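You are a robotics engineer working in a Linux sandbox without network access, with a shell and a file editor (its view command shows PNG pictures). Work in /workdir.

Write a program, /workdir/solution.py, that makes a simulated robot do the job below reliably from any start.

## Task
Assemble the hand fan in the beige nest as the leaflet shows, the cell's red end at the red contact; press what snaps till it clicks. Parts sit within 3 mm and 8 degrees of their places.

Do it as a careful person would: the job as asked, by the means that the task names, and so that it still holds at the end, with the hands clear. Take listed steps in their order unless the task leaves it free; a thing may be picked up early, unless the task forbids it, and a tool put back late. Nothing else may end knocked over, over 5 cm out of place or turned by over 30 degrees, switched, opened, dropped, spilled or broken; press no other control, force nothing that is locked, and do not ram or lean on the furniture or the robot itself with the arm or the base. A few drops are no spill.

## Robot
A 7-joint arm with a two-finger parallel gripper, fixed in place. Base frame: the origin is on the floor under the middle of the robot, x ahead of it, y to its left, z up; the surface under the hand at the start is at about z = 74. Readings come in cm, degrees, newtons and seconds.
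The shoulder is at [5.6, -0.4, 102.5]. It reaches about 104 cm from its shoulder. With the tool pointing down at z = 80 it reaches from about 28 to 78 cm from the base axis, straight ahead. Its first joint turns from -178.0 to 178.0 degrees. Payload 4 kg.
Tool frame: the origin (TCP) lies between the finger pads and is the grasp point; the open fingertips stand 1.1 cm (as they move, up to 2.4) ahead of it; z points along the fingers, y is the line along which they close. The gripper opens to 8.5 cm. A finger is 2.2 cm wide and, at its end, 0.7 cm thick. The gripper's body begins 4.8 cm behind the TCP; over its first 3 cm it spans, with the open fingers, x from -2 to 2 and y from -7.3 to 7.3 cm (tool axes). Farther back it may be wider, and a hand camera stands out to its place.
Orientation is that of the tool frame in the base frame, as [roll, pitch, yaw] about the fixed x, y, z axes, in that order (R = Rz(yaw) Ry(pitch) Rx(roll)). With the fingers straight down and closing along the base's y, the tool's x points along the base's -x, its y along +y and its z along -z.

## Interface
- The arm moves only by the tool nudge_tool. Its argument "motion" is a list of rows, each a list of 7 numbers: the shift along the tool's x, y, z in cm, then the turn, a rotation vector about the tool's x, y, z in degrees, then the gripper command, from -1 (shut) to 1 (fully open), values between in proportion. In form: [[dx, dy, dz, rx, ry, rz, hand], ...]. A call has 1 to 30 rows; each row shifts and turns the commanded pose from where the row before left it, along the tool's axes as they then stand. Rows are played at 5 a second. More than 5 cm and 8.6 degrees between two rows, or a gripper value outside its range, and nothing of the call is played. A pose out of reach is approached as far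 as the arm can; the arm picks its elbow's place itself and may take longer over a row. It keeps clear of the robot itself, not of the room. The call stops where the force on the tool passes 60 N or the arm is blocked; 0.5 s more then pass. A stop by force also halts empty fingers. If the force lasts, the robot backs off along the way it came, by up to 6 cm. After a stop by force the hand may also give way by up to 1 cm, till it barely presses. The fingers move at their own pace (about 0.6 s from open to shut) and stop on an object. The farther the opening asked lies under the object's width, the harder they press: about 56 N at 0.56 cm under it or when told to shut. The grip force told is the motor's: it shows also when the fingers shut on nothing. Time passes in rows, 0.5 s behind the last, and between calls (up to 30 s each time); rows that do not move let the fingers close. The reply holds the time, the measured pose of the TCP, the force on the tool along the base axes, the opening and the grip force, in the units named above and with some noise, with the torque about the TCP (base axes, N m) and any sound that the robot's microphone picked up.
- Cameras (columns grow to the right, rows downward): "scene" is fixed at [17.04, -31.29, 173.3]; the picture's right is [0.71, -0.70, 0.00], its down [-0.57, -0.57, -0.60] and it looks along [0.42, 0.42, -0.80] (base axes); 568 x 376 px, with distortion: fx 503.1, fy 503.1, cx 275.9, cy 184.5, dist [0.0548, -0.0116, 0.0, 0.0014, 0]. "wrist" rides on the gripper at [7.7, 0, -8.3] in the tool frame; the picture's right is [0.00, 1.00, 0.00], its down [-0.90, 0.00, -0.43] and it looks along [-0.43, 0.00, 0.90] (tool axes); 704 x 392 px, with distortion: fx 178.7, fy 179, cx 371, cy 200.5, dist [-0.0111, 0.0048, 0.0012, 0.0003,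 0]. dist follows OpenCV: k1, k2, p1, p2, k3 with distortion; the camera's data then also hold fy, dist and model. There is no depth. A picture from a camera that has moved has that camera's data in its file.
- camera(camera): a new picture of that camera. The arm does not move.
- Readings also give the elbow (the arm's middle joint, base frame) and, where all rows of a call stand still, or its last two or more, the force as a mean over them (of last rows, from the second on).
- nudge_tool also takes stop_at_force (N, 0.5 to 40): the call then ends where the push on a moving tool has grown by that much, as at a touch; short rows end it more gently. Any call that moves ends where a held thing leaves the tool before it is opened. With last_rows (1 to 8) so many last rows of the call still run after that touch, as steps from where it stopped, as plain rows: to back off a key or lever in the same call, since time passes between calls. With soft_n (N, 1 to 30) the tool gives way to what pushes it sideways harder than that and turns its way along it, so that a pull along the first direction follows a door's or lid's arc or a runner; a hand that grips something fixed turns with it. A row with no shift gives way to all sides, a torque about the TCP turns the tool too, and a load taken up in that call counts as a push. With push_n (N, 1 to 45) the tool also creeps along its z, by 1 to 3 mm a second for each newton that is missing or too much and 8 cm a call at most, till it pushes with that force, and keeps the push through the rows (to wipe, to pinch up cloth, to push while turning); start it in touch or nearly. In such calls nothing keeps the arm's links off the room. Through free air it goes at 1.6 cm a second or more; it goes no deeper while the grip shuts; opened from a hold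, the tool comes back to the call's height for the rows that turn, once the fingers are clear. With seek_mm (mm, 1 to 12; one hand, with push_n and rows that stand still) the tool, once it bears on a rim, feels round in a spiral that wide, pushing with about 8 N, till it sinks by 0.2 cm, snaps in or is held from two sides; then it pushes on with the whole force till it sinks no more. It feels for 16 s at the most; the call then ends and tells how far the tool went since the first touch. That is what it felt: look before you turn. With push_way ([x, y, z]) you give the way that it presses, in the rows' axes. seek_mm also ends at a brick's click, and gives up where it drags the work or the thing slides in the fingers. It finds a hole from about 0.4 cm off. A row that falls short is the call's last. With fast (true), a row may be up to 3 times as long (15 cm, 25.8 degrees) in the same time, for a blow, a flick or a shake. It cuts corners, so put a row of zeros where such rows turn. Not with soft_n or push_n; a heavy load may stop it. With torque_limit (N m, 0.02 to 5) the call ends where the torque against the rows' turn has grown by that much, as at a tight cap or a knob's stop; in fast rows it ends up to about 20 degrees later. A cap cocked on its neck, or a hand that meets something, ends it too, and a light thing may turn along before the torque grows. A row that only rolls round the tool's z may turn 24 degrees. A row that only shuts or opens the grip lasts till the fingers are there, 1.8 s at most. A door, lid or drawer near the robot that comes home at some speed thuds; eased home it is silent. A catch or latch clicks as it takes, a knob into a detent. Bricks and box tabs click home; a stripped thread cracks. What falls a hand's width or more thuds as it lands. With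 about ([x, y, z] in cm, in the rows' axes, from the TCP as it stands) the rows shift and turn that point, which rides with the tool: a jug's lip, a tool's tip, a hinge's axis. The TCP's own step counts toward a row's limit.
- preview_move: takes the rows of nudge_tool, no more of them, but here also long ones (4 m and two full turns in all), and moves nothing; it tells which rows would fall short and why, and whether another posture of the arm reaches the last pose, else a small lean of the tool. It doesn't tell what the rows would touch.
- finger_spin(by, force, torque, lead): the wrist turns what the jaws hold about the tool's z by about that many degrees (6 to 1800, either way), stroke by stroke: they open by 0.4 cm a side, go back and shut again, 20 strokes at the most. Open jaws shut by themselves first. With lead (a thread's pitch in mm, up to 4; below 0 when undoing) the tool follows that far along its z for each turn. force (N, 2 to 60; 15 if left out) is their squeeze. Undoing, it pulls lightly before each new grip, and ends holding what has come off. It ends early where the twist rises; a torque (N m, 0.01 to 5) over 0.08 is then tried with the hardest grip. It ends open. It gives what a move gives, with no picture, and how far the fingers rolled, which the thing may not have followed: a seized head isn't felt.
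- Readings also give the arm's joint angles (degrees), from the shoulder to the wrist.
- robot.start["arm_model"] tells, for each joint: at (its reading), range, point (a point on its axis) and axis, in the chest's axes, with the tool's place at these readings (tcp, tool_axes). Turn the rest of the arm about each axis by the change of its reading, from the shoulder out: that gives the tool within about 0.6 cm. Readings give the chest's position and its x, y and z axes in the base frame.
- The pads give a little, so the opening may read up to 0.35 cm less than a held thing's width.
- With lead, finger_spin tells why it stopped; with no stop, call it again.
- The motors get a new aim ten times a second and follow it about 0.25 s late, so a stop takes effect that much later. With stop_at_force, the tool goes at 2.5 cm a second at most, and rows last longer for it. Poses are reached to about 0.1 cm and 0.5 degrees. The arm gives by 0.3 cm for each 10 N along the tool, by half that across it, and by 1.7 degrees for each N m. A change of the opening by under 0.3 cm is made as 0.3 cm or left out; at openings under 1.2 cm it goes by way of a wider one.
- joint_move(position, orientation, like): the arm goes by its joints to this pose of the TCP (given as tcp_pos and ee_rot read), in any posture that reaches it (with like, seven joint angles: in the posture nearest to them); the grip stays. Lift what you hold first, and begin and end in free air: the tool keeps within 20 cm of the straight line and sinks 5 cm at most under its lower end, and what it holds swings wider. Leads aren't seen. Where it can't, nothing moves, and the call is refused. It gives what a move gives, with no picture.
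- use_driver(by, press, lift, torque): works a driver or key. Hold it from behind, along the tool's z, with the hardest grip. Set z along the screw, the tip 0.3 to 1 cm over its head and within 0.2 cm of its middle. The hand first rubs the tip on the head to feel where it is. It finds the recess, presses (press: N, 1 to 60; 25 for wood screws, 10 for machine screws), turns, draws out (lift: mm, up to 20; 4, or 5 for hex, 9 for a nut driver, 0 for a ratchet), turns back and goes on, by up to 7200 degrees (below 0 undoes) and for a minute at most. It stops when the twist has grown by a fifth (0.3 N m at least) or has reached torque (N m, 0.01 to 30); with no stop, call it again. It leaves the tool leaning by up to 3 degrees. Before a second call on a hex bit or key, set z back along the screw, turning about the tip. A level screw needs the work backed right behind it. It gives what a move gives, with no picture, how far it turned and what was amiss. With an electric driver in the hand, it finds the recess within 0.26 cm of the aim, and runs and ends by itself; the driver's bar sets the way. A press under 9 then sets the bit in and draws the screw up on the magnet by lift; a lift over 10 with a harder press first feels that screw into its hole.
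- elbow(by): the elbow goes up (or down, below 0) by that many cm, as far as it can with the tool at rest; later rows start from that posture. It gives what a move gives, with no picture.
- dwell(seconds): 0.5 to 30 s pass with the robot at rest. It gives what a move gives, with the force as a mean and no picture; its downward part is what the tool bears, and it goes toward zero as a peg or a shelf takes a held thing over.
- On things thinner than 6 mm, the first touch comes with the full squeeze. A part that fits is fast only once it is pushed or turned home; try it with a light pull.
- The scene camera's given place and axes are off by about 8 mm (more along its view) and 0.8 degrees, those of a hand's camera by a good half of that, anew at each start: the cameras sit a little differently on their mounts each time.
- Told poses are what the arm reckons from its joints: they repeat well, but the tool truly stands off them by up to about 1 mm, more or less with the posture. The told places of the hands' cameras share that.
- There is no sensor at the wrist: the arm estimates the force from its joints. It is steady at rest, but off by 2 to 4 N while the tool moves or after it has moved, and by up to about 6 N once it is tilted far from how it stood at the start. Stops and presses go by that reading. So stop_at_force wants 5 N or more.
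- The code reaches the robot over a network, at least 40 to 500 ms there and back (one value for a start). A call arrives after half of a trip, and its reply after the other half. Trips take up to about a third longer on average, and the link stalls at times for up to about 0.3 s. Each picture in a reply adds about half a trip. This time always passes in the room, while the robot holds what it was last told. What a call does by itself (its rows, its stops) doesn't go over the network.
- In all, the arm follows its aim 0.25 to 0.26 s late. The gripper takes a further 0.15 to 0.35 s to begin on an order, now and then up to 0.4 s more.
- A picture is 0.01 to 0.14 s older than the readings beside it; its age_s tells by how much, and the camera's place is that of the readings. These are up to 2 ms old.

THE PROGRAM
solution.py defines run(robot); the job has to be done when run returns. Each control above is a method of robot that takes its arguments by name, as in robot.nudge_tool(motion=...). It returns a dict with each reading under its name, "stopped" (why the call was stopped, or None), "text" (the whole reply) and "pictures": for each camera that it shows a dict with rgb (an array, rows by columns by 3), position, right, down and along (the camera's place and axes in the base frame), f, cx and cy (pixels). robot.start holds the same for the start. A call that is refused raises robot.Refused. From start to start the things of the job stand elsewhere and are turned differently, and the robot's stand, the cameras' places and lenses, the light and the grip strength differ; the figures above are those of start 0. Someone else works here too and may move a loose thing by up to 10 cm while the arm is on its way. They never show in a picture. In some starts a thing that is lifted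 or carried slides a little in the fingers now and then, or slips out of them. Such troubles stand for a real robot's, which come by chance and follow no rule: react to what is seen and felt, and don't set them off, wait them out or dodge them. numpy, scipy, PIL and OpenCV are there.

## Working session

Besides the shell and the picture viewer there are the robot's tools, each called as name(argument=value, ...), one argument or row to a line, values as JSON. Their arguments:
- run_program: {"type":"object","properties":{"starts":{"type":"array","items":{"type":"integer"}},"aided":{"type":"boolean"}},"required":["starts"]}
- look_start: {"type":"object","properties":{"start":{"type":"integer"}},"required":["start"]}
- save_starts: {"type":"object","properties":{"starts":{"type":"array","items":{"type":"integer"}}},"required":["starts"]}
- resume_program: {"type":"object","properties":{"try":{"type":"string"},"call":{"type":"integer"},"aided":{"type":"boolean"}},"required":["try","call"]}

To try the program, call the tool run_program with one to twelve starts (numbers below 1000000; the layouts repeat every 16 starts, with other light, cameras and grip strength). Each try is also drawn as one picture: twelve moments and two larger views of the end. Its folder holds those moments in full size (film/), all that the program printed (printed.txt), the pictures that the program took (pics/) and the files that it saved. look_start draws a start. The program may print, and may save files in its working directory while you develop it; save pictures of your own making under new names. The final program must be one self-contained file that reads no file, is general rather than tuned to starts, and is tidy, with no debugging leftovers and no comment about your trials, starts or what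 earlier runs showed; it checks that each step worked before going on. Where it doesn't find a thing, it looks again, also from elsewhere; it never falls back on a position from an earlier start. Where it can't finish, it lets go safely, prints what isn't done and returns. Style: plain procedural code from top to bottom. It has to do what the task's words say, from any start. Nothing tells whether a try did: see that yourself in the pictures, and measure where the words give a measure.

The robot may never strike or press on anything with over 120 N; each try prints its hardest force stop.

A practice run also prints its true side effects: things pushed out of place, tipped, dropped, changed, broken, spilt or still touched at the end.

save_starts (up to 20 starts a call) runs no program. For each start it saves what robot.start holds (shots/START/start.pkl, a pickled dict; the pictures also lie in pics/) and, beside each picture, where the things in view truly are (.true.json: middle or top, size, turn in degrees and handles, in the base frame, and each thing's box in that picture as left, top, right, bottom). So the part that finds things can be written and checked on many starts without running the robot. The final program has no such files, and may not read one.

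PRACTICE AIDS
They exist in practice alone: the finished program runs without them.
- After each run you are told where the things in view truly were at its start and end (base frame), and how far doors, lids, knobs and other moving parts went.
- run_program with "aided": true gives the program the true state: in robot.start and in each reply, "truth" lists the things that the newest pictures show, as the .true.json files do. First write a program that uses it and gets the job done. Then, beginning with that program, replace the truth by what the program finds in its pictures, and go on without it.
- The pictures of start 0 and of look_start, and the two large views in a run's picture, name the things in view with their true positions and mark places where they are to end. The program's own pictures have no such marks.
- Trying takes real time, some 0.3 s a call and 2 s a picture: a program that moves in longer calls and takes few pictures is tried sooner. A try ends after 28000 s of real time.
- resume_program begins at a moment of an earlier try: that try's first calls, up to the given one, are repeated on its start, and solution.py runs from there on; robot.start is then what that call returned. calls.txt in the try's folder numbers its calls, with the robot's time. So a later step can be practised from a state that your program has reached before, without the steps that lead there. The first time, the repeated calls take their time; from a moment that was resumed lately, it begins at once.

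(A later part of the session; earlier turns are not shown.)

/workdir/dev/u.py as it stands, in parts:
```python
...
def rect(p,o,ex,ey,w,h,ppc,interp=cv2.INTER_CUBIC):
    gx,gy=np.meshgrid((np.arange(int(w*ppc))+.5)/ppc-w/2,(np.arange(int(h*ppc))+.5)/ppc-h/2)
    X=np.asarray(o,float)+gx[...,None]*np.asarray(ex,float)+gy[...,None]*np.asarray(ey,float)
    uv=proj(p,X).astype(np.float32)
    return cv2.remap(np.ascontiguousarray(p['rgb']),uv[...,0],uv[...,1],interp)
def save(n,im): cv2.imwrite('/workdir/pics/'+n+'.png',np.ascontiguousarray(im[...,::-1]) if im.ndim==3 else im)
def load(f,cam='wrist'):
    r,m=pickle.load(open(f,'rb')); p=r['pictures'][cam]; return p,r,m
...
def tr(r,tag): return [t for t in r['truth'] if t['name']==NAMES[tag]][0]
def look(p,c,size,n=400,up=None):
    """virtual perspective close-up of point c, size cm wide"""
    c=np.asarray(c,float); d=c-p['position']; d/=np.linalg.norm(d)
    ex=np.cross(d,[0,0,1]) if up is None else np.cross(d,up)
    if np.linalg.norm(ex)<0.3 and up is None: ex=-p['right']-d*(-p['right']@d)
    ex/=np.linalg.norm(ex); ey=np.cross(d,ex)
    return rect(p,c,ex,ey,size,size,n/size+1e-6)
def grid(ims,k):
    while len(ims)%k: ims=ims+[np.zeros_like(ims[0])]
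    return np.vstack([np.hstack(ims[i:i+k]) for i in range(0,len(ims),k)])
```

View /workdir/pics/t.png

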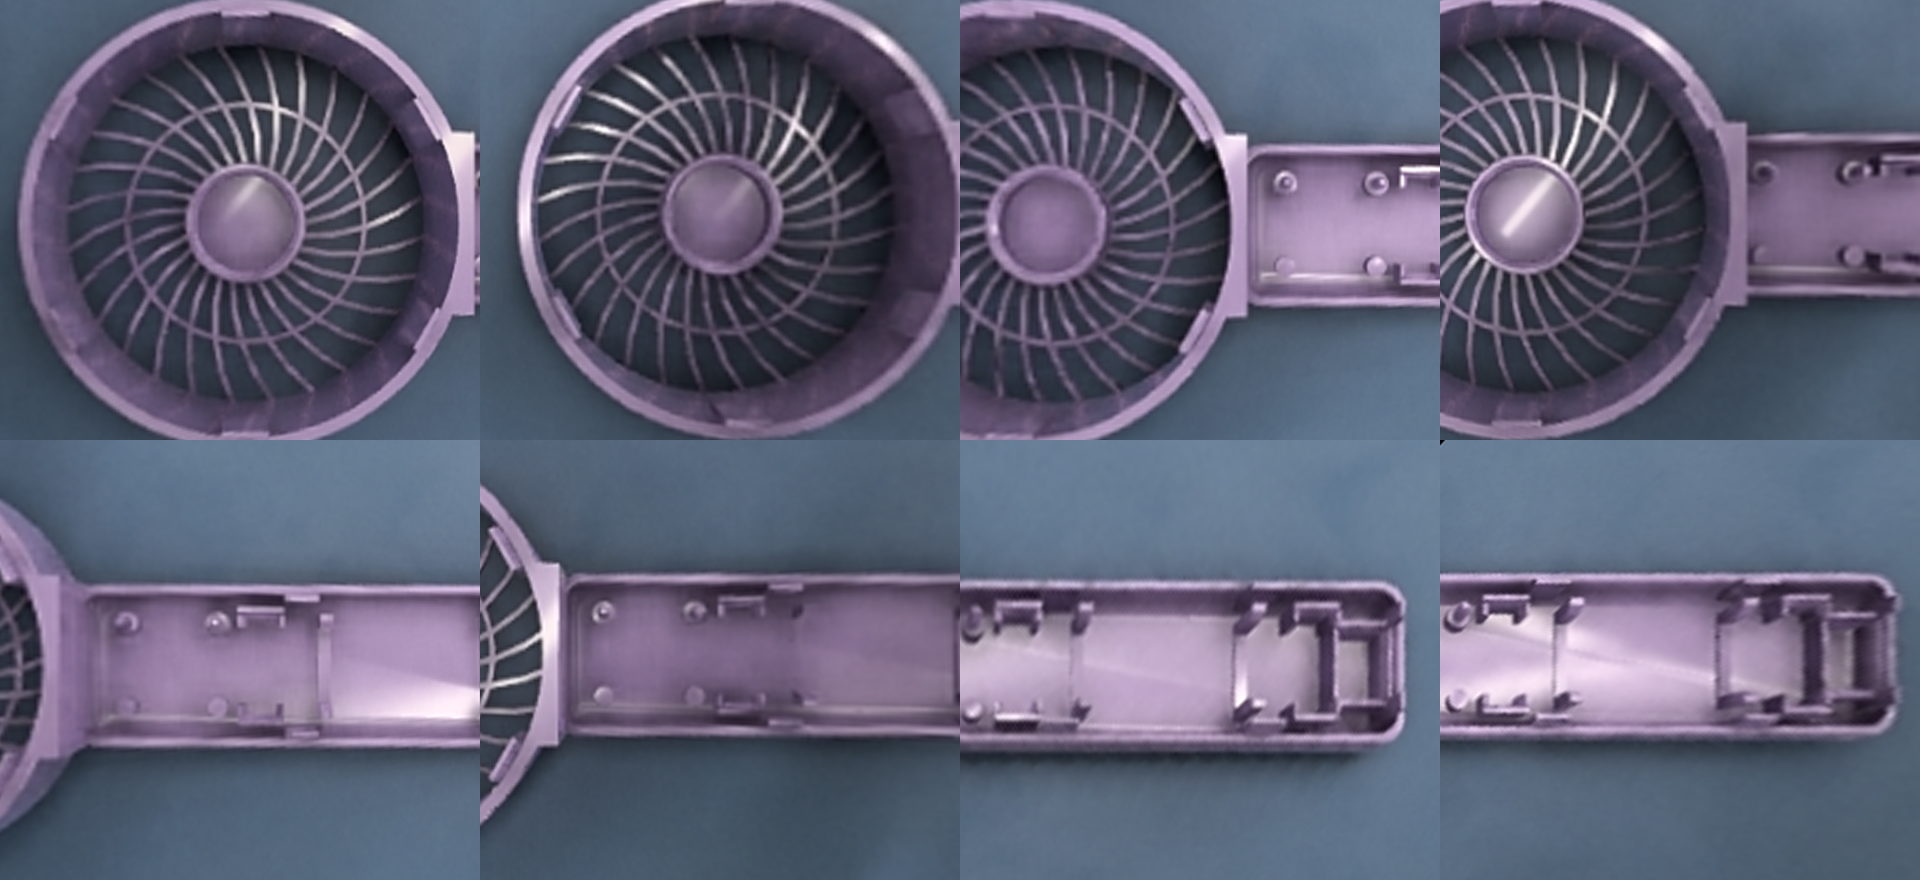

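```bash
cd /workdir && python3 - <<'E'
import sys,os; sys.path.insert(0,'/workdir/dev')
from u import *
ims=[]
for s,j,k in ((6,2,5),(6,2,7),(6,3,5),(6,3,7),(6,2,4),(6,2,6),(6,3,4),(6,3,6),(7,0,5),(7,1,5),(7,2,5),(7,2,7)):
    p,r,m=load(f'/workdir/runs/007_start{s}/hou{j}_{k}.pkl'); t=tr(r,'hou'); a=np.radians(t['yaw']); ex=np.array([np.cos(a),np.sin(a),0])
    ims.append(look(p,np.array([*t['centre'][:2],74.8])+ex*[-7,-3,1.5,9][j],8,480))
save('t',grid(ims,4))
ims=[]
for tag,sz in(('brd',5),('prt',3.6),('red',3.8),('mot',4),('knb',3.2),('key',3)):
  row=[]
  for k in (0,1,4,5,6,7):
    f=f'/workdir/runs/007_start6/{tag}0_{k}.pkl'
    if not os.path.exists(f): row.append(np.zeros((320,320,3),np.uint8)); continue
    p,r,m=load(f); t=tr(r,tag)
    row.append(look(p,t['centre'],sz,320))
  ims+=row
save('t2',grid(ims,6))
E
```

```text
(no output)
```

View /workdir/pics/t.png

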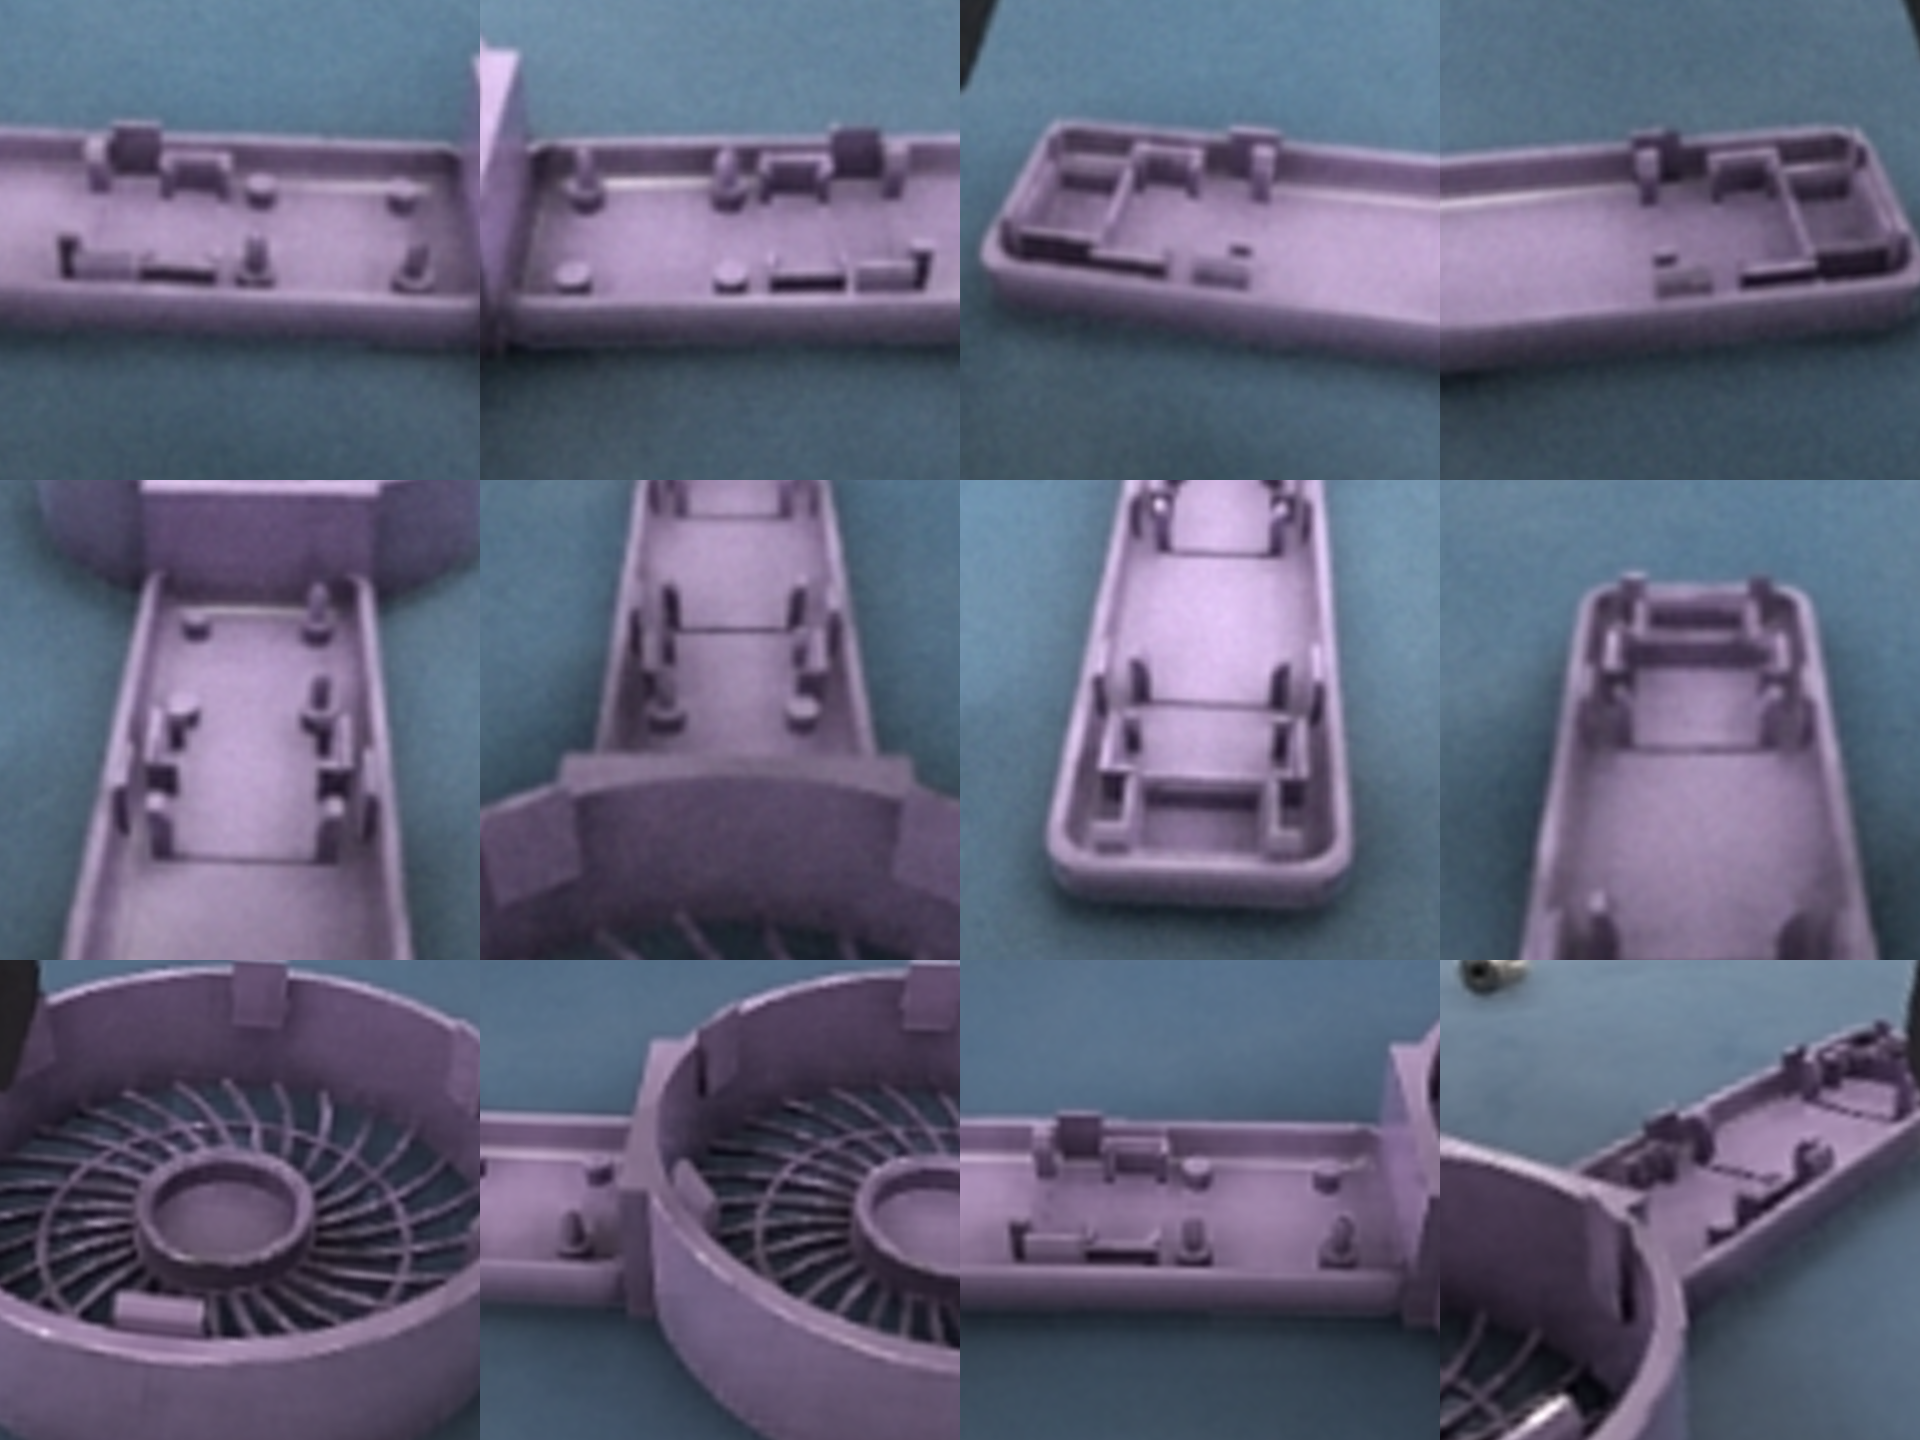

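View /workdir/pics/t2.png

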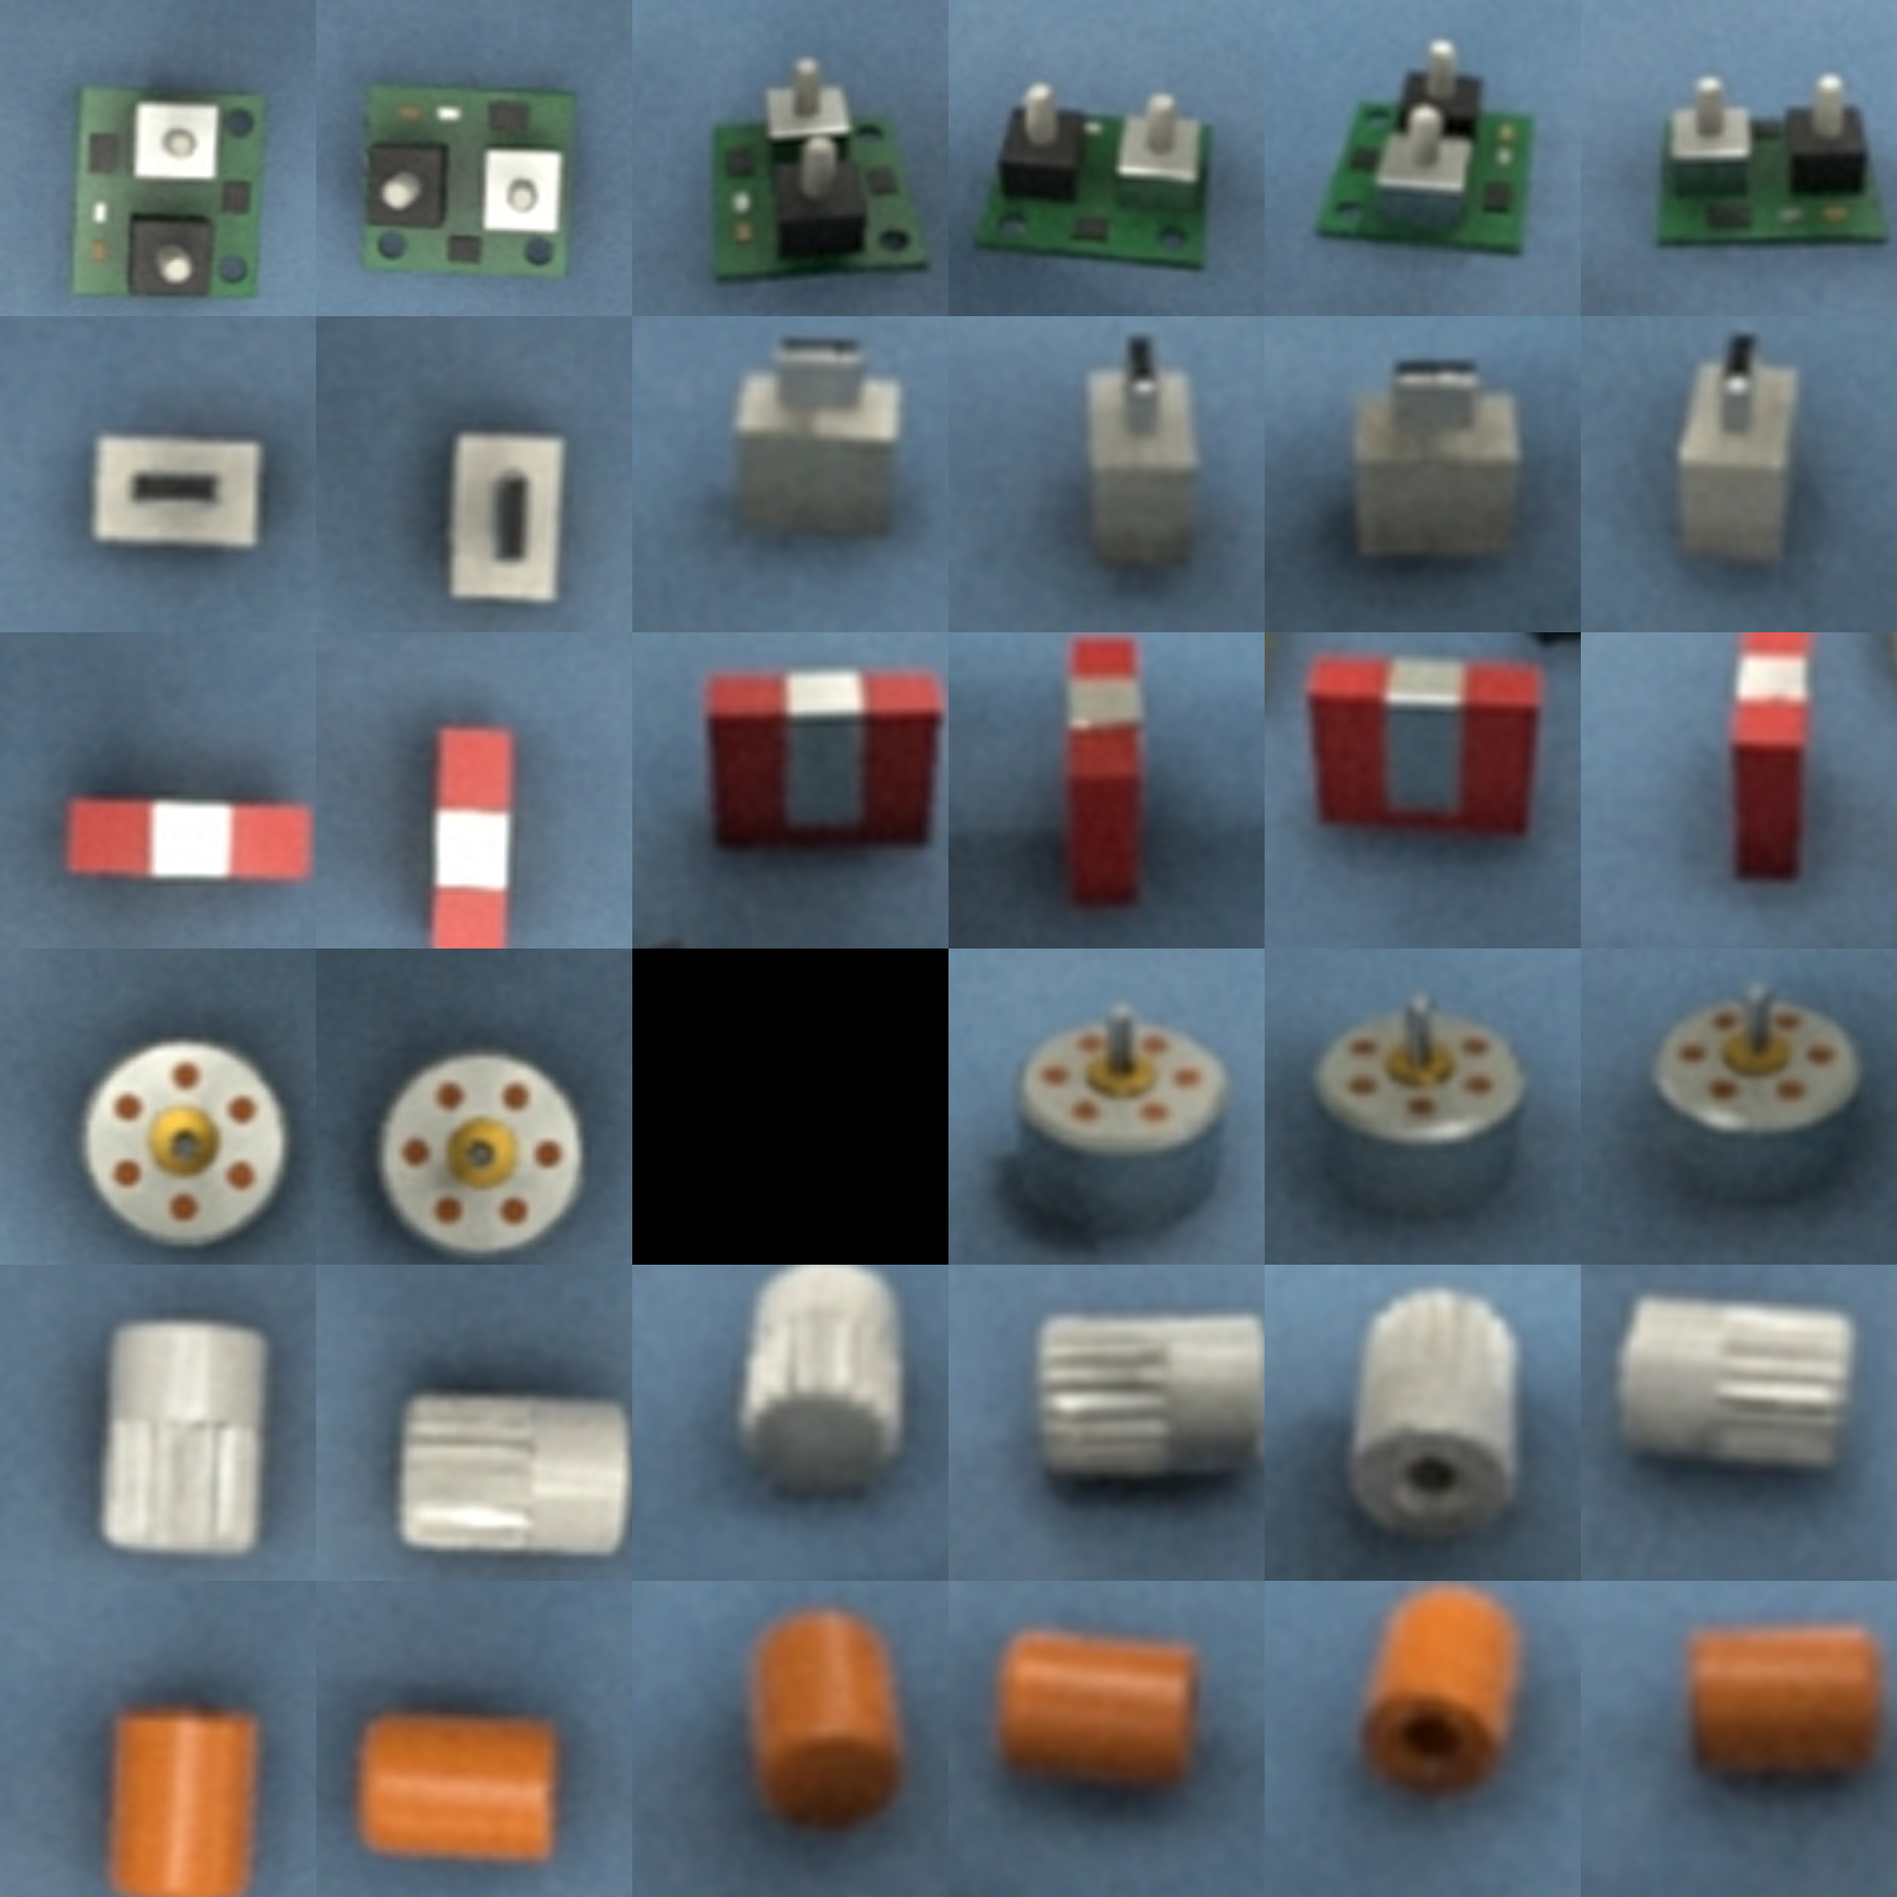

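```bash
cd /workdir && python3 - <<'E'
import sys,os; sys.path.insert(0,'/workdir/dev')
from u import *
ims=[]
for s,tag,j,k,sz,dx in ((6,'rot',0,0,9,0),(6,'rot',0,5,9,0),(6,'rot',0,6,4,0),(7,'gri',0,0,11,0),(7,'gri',0,5,11,0),(7,'gri',0,6,5,0),(6,'cap',0,1,5,0),(6,'cap',0,5,5,0),(6,'cov',0,0,7,-4),(6,'cov',0,5,7,-4),(6,'cov',1,0,7,4),(6,'cov',1,6,7,4),(6,'cel',0,4,8,0),(6,'cel',0,5,8,0),(6,'blk',0,0,4,0),(6,'blk',0,4,4,0),(6,'blk',0,5,4,0)):
    f=f'/workdir/runs/007_start{s}/{tag}{j}_{k}.pkl'
    if not os.path.exists(f): print(f); continue
    p,r,m=load(f); t=tr(r,tag); a=np.radians(t['yaw']); ex=np.array([np.cos(a),np.sin(a),0])
    ims.append(look(p,np.array(t['centre'])+ex*dx,sz,380))
save('t',grid(ims,5))
save('t2',grid([load(f'/workdir/runs/007_start7/nest{k}.pkl')[0]['rgb'] for k in ('0','5','0_1','1_2')],2))
E
```

```text
/workdir/runs/007_start6/cel0_4.pkl
/workdir/runs/007_start6/cel0_5.pkl
```

View /workdir/pics/t.png

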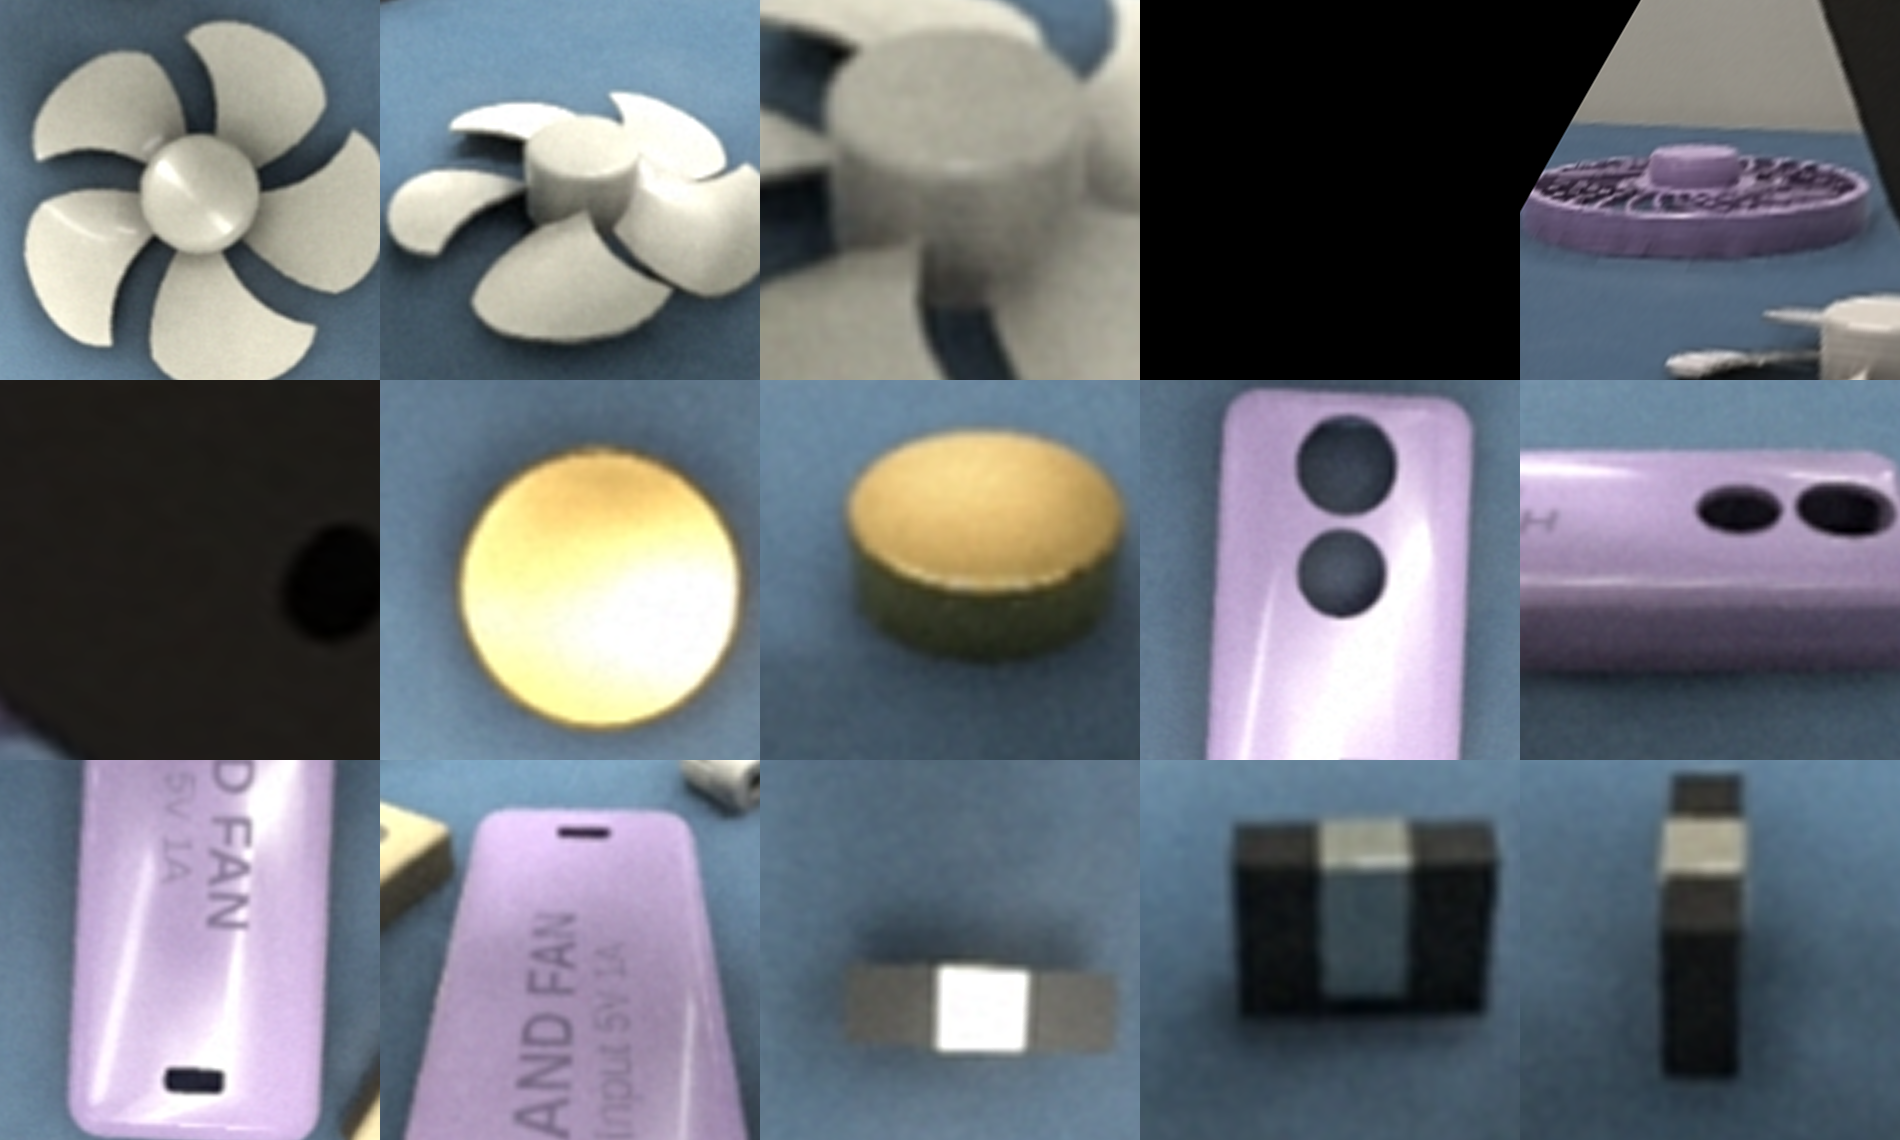

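View /workdir/pics/t2.png

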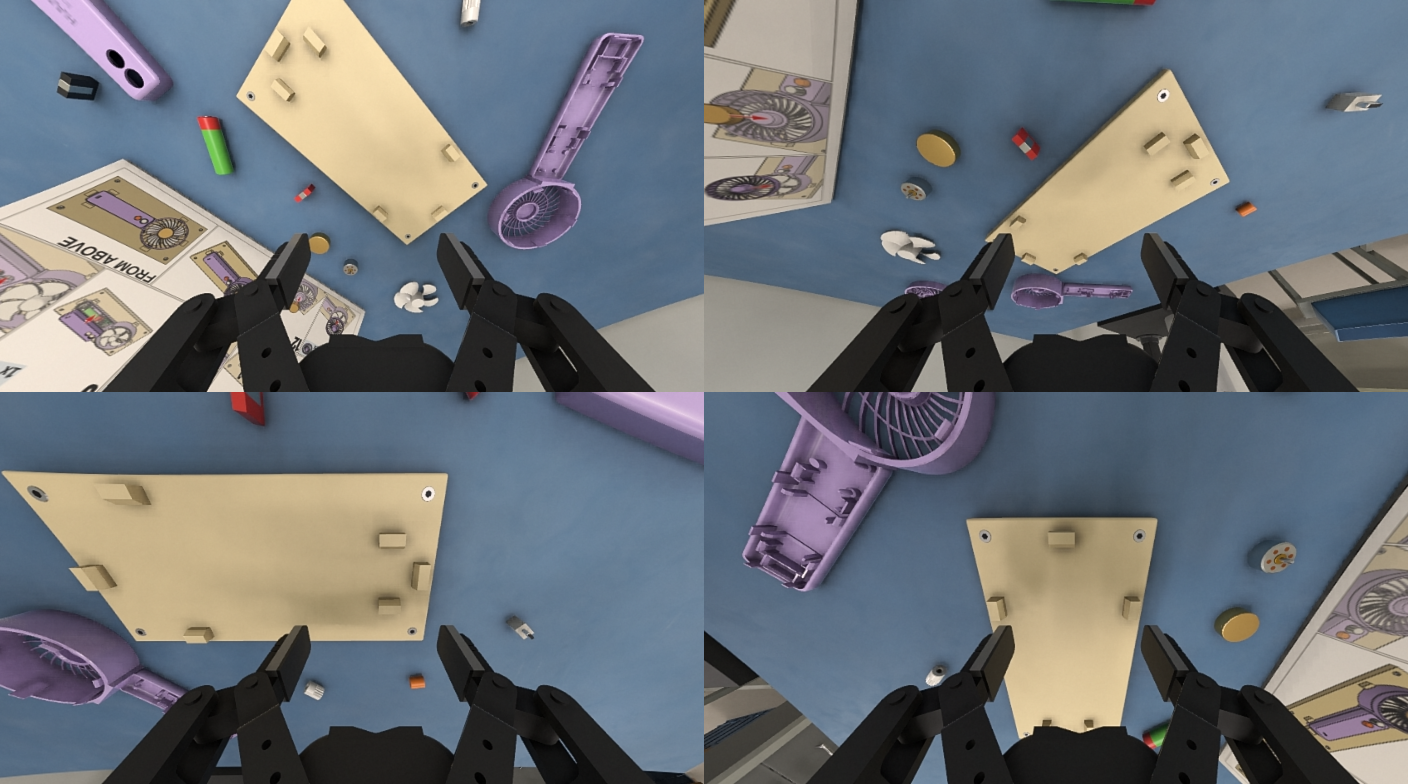

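```bash
cd /workdir
python3 - <<'E'
import sys,os; sys.path.insert(0,'/workdir/dev')
from u import *
np.set_printoptions(precision=3,suppress=True)
for s in (6,7):
  M=[]
  for f in sorted(glob.glob(f'/workdir/runs/007_start{s}/*.pkl')):
    p,r,m=load(f); R=Rot.from_euler('xyz',m['ee_rot'],degrees=True).as_matrix()
    C=np.stack([p['right'],p['down'],p['along']],1)
    M.append([*(R.T@(p['position']-m['tcp_pos'])),*Rot.from_matrix(R.T@C).as_euler('xyz',degrees=True)])
  M=np.array(M); print(np.median(M,0),M.std(0),np.median(abs(M-np.median(M,0)),0))
for s in range(0,16,3):
    d=pickle.load(open(f'/workdir/shots/{s}/start.pkl','rb')); p=d['pictures']['wrist']; R=Rot.from_euler('xyz',d['ee_rot'],degrees=True).as_matrix(); C=np.stack([p['right'],p['down'],p['along']],1)
    print(R.T@(p['position']-d['tcp_pos']),Rot.from_matrix(R.T@C).as_euler('xyz',degrees=True),p['dist'])
ims=[]
for k in ('0_1','1_1','0_3','1_3'):
    p,r,m=load(f'/workdir/runs/007_start7/nest{k}.pkl')
    ims.append(rect(p,[55,-8,75],[0,-1,0],[-1,0,0],36,20,25))
save('t',grid(ims,2))
E
```

```text
[  7.674  -0.008  -8.373 -25.488   0.003  90.014] [0.079 0.077 0.027 0.04  0.046 0.031] [0.075 0.066 0.018 0.027 0.037 0.023]
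[  7.663   0.002  -8.387 -25.489   0.008  89.968] [0.08  0.077 0.03  0.053 0.077 0.055] [0.071 0.072 0.019 0.031 0.036 0.029]
[ 7.69   0.107 -8.38 ] [-25.481   0.019  89.889] [-0.011  0.005  0.001  0.     0.   ]
[ 7.685 -0.14  -8.363] [-25.525  -0.073  89.999] [-0.011  0.005  0.001  0.     0.   ]
[ 7.725  0.1   -8.367] [-25.479  -0.036  89.985] [-0.011  0.005  0.001  0.     0.   ]
[ 7.595 -0.013 -8.367] [-25.53    0.034  89.971] [-0.011  0.005  0.001  0.     0.   ]
[ 7.6   -0.005 -8.36 ] [-25.543  -0.12   90.061] [-0.011  0.005  0.001  0.     0.   ]
[ 7.605 -0.033 -8.367] [-25.471   0.006  89.968] [-0.011  0.005  0.001  0.     0.   ]
```

View /workdir/pics/t.png

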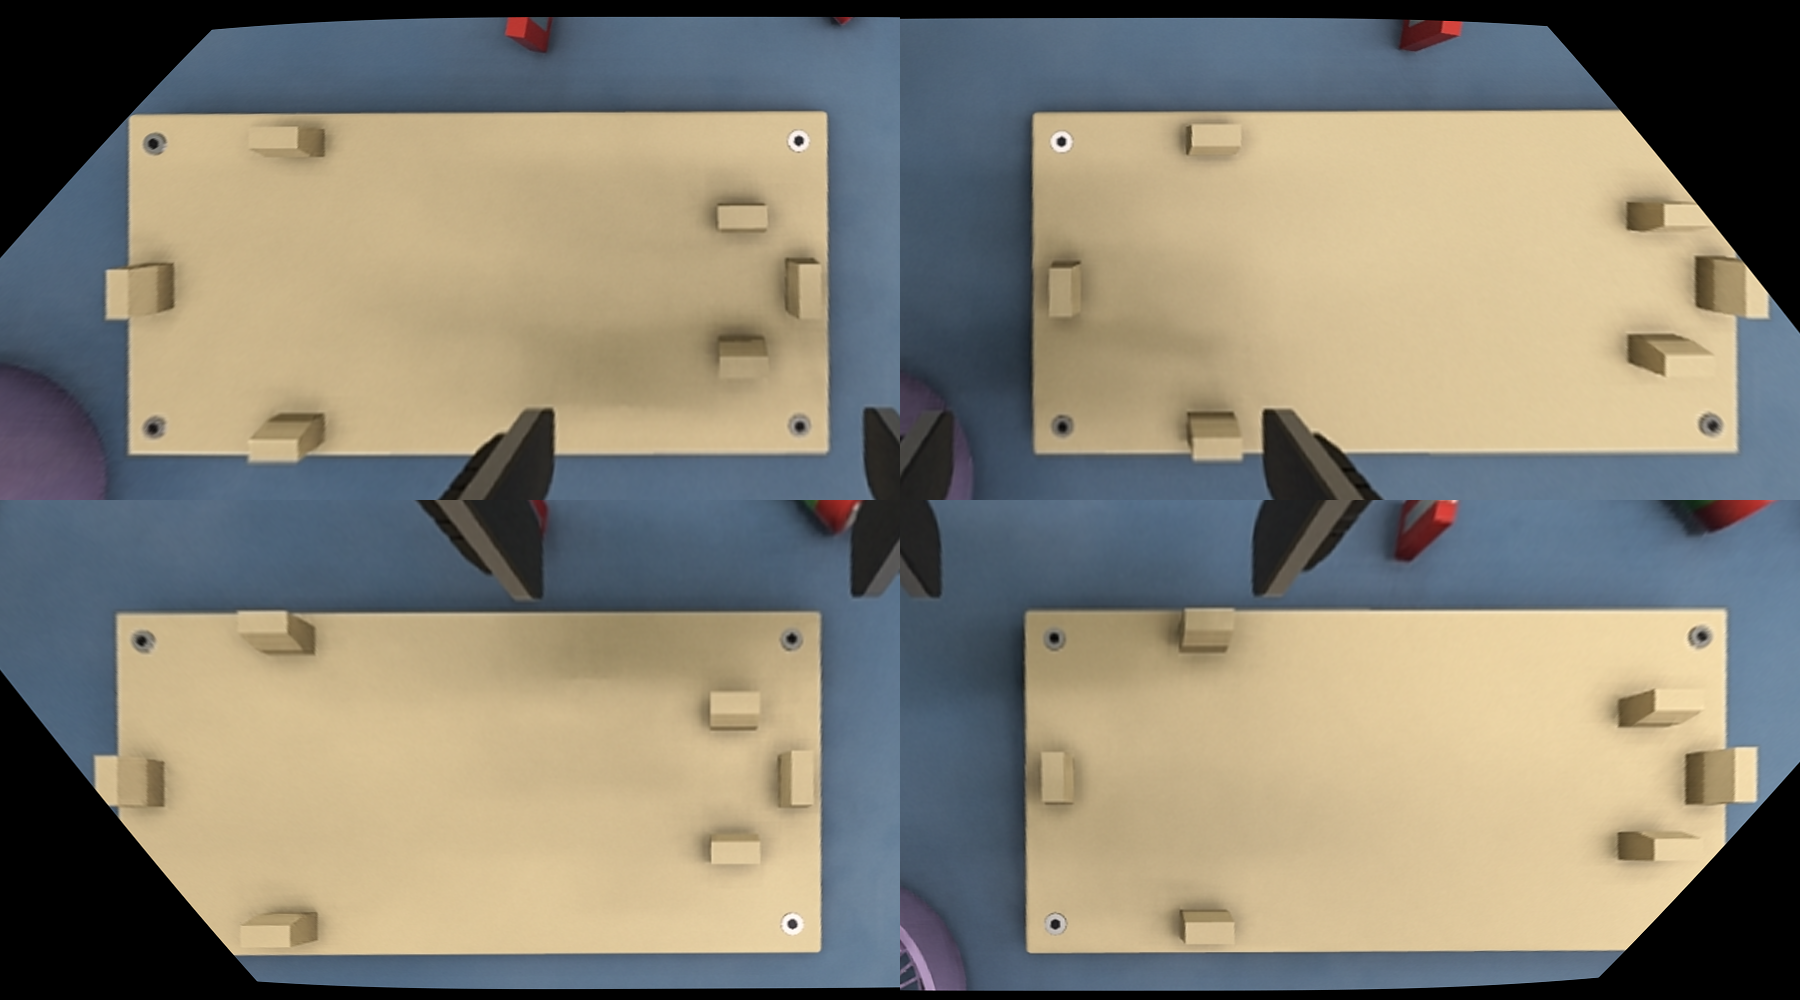

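```bash
cd /workdir && cat > dev/ba.py <<'E'
import sys,os; sys.path.insert(0,'/workdir/dev')
from u import *
from scipy.optimize import least_squares
np.set_printoptions(precision=3,suppress=True,linewidth=160)
for s in (6,7):
  M=[]
  for f in sorted(glob.glob(f'/workdir/runs/007_start{s}/*.pkl'))[::9]:
    p,r,m=load(f); R=Rot.from_euler('xyz',m['ee_rot'],degrees=True).as_matrix()
    print(s,np.array(m['tcp_pos']),np.array(m['ee_rot']),p['position']-m['tcp_pos']-R@[7.67,0,-8.38])
E
python3 dev/ba.py
```

```text
6 [ 68.97 -12.01  79.62] [-180.     0.   114.8] [-0.013  0.097 -0.03 ]
6 [ 38.38 -39.49  79.9 ] [179.8   0.4  24. ] [-0.018  0.12   0.024]
6 [ 54.03 -13.19  78.02] [-179.9   19.8  -84.1] [-0.029  0.113 -0.026]
6 [43.62 -6.75 79.66] [-179.7    0.3  122.1] [-0.068  0.122  0.   ]
6 [50.29 -2.91 79.66] [-179.6   -0.4 -147.6] [-0.092  0.079 -0.003]
6 [41.95 18.72 79.49] [-179.9   19.8  128.1] [-0.027  0.108  0.004]
6 [38.6  19.91 79.57] [-179.8   19.7 -141.5] [-0.03   0.071 -0.044]
6 [38.07 23.5  79.69] [-179.9   19.9  -51.1] [-0.039  0.142 -0.029]
6 [34.68 30.88 79.71] [179.9  19.9  39. ] [-0.042  0.065 -0.039]
6 [ 37.38 -11.31  79.7 ] [179.7   0.1 -22.7] [-0.036  0.095 -0.006]
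6 [64.92 33.68 79.71] [-180.     0.   128.6] [-0.045  0.106  0.01 ]
6 [59.04 -5.96 80.35] [ 179.9    0.  -179.7] [-0.06   0.095  0.   ]
6 [59.21 -0.2  84.62] [179.9  14.9 -44.9] [-0.057  0.123 -0.026]
6 [ 51.48 -22.7   78.66] [-179.6   20.1  144. ] [-0.007  0.076 -0.024]
6 [64.17 -9.43 78.44] [180.   20.   -0.7] [-0.033  0.143  0.009]
7 [36.96 -1.06 77.16] [-165.9    9.9  -30.1] [-0.072 -0.034  0.012]
7 [47.12  6.79 82.08] [-178.6   34.8  -75.7] [-0.118 -0.063  0.008]
7 [42.49 -6.4  76.87] [161.5  -5.2 131.2] [-0.092 -0.034 -0.019]
7 [78.45 -3.95 79.02] [173.   27.4 143.3] [-0.071 -0.058  0.005]
7 [47.66 12.49 79.48] [-179.8   20.1  -50. ] [-0.089 -0.047  0.006]
7 [44.08 11.9  79.51] [179.8  19.9  40. ] [-0.111 -0.052  0.031]
7 [41.63 13.35 78.68] [-172.4   27.2   87.6] [-0.112 -0.083 -0.022]
7 [34.03  5.73 89.63] [151.5 -13.4 164.3] [-0.128 -0.028  0.028]
7 [24.32 14.84 95.83] [-149.9   -7.1   19.7] [-0.089 -0.047  0.018]
7 [49.74 -1.86 76.53] [-176.4   12.6  -38.5] [-0.098 -0.063  0.021]
7 [50.83  1.97 80.33] [-179.9    0.     0.2] [-0.08  -0.072 -0.01 ]
7 [27.49  1.36 78.22] [176.2 -16.6 108.1] [-0.091 -0.013  0.016]
7 [56.11 23.58 80.98] [-165.7   25.3 -138.3] [-0.085 -0.024 -0.004]
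7 [63.62 -4.4  76.41] [175.4  11.2  35.3] [-0.126 -0.074  0.056]
```

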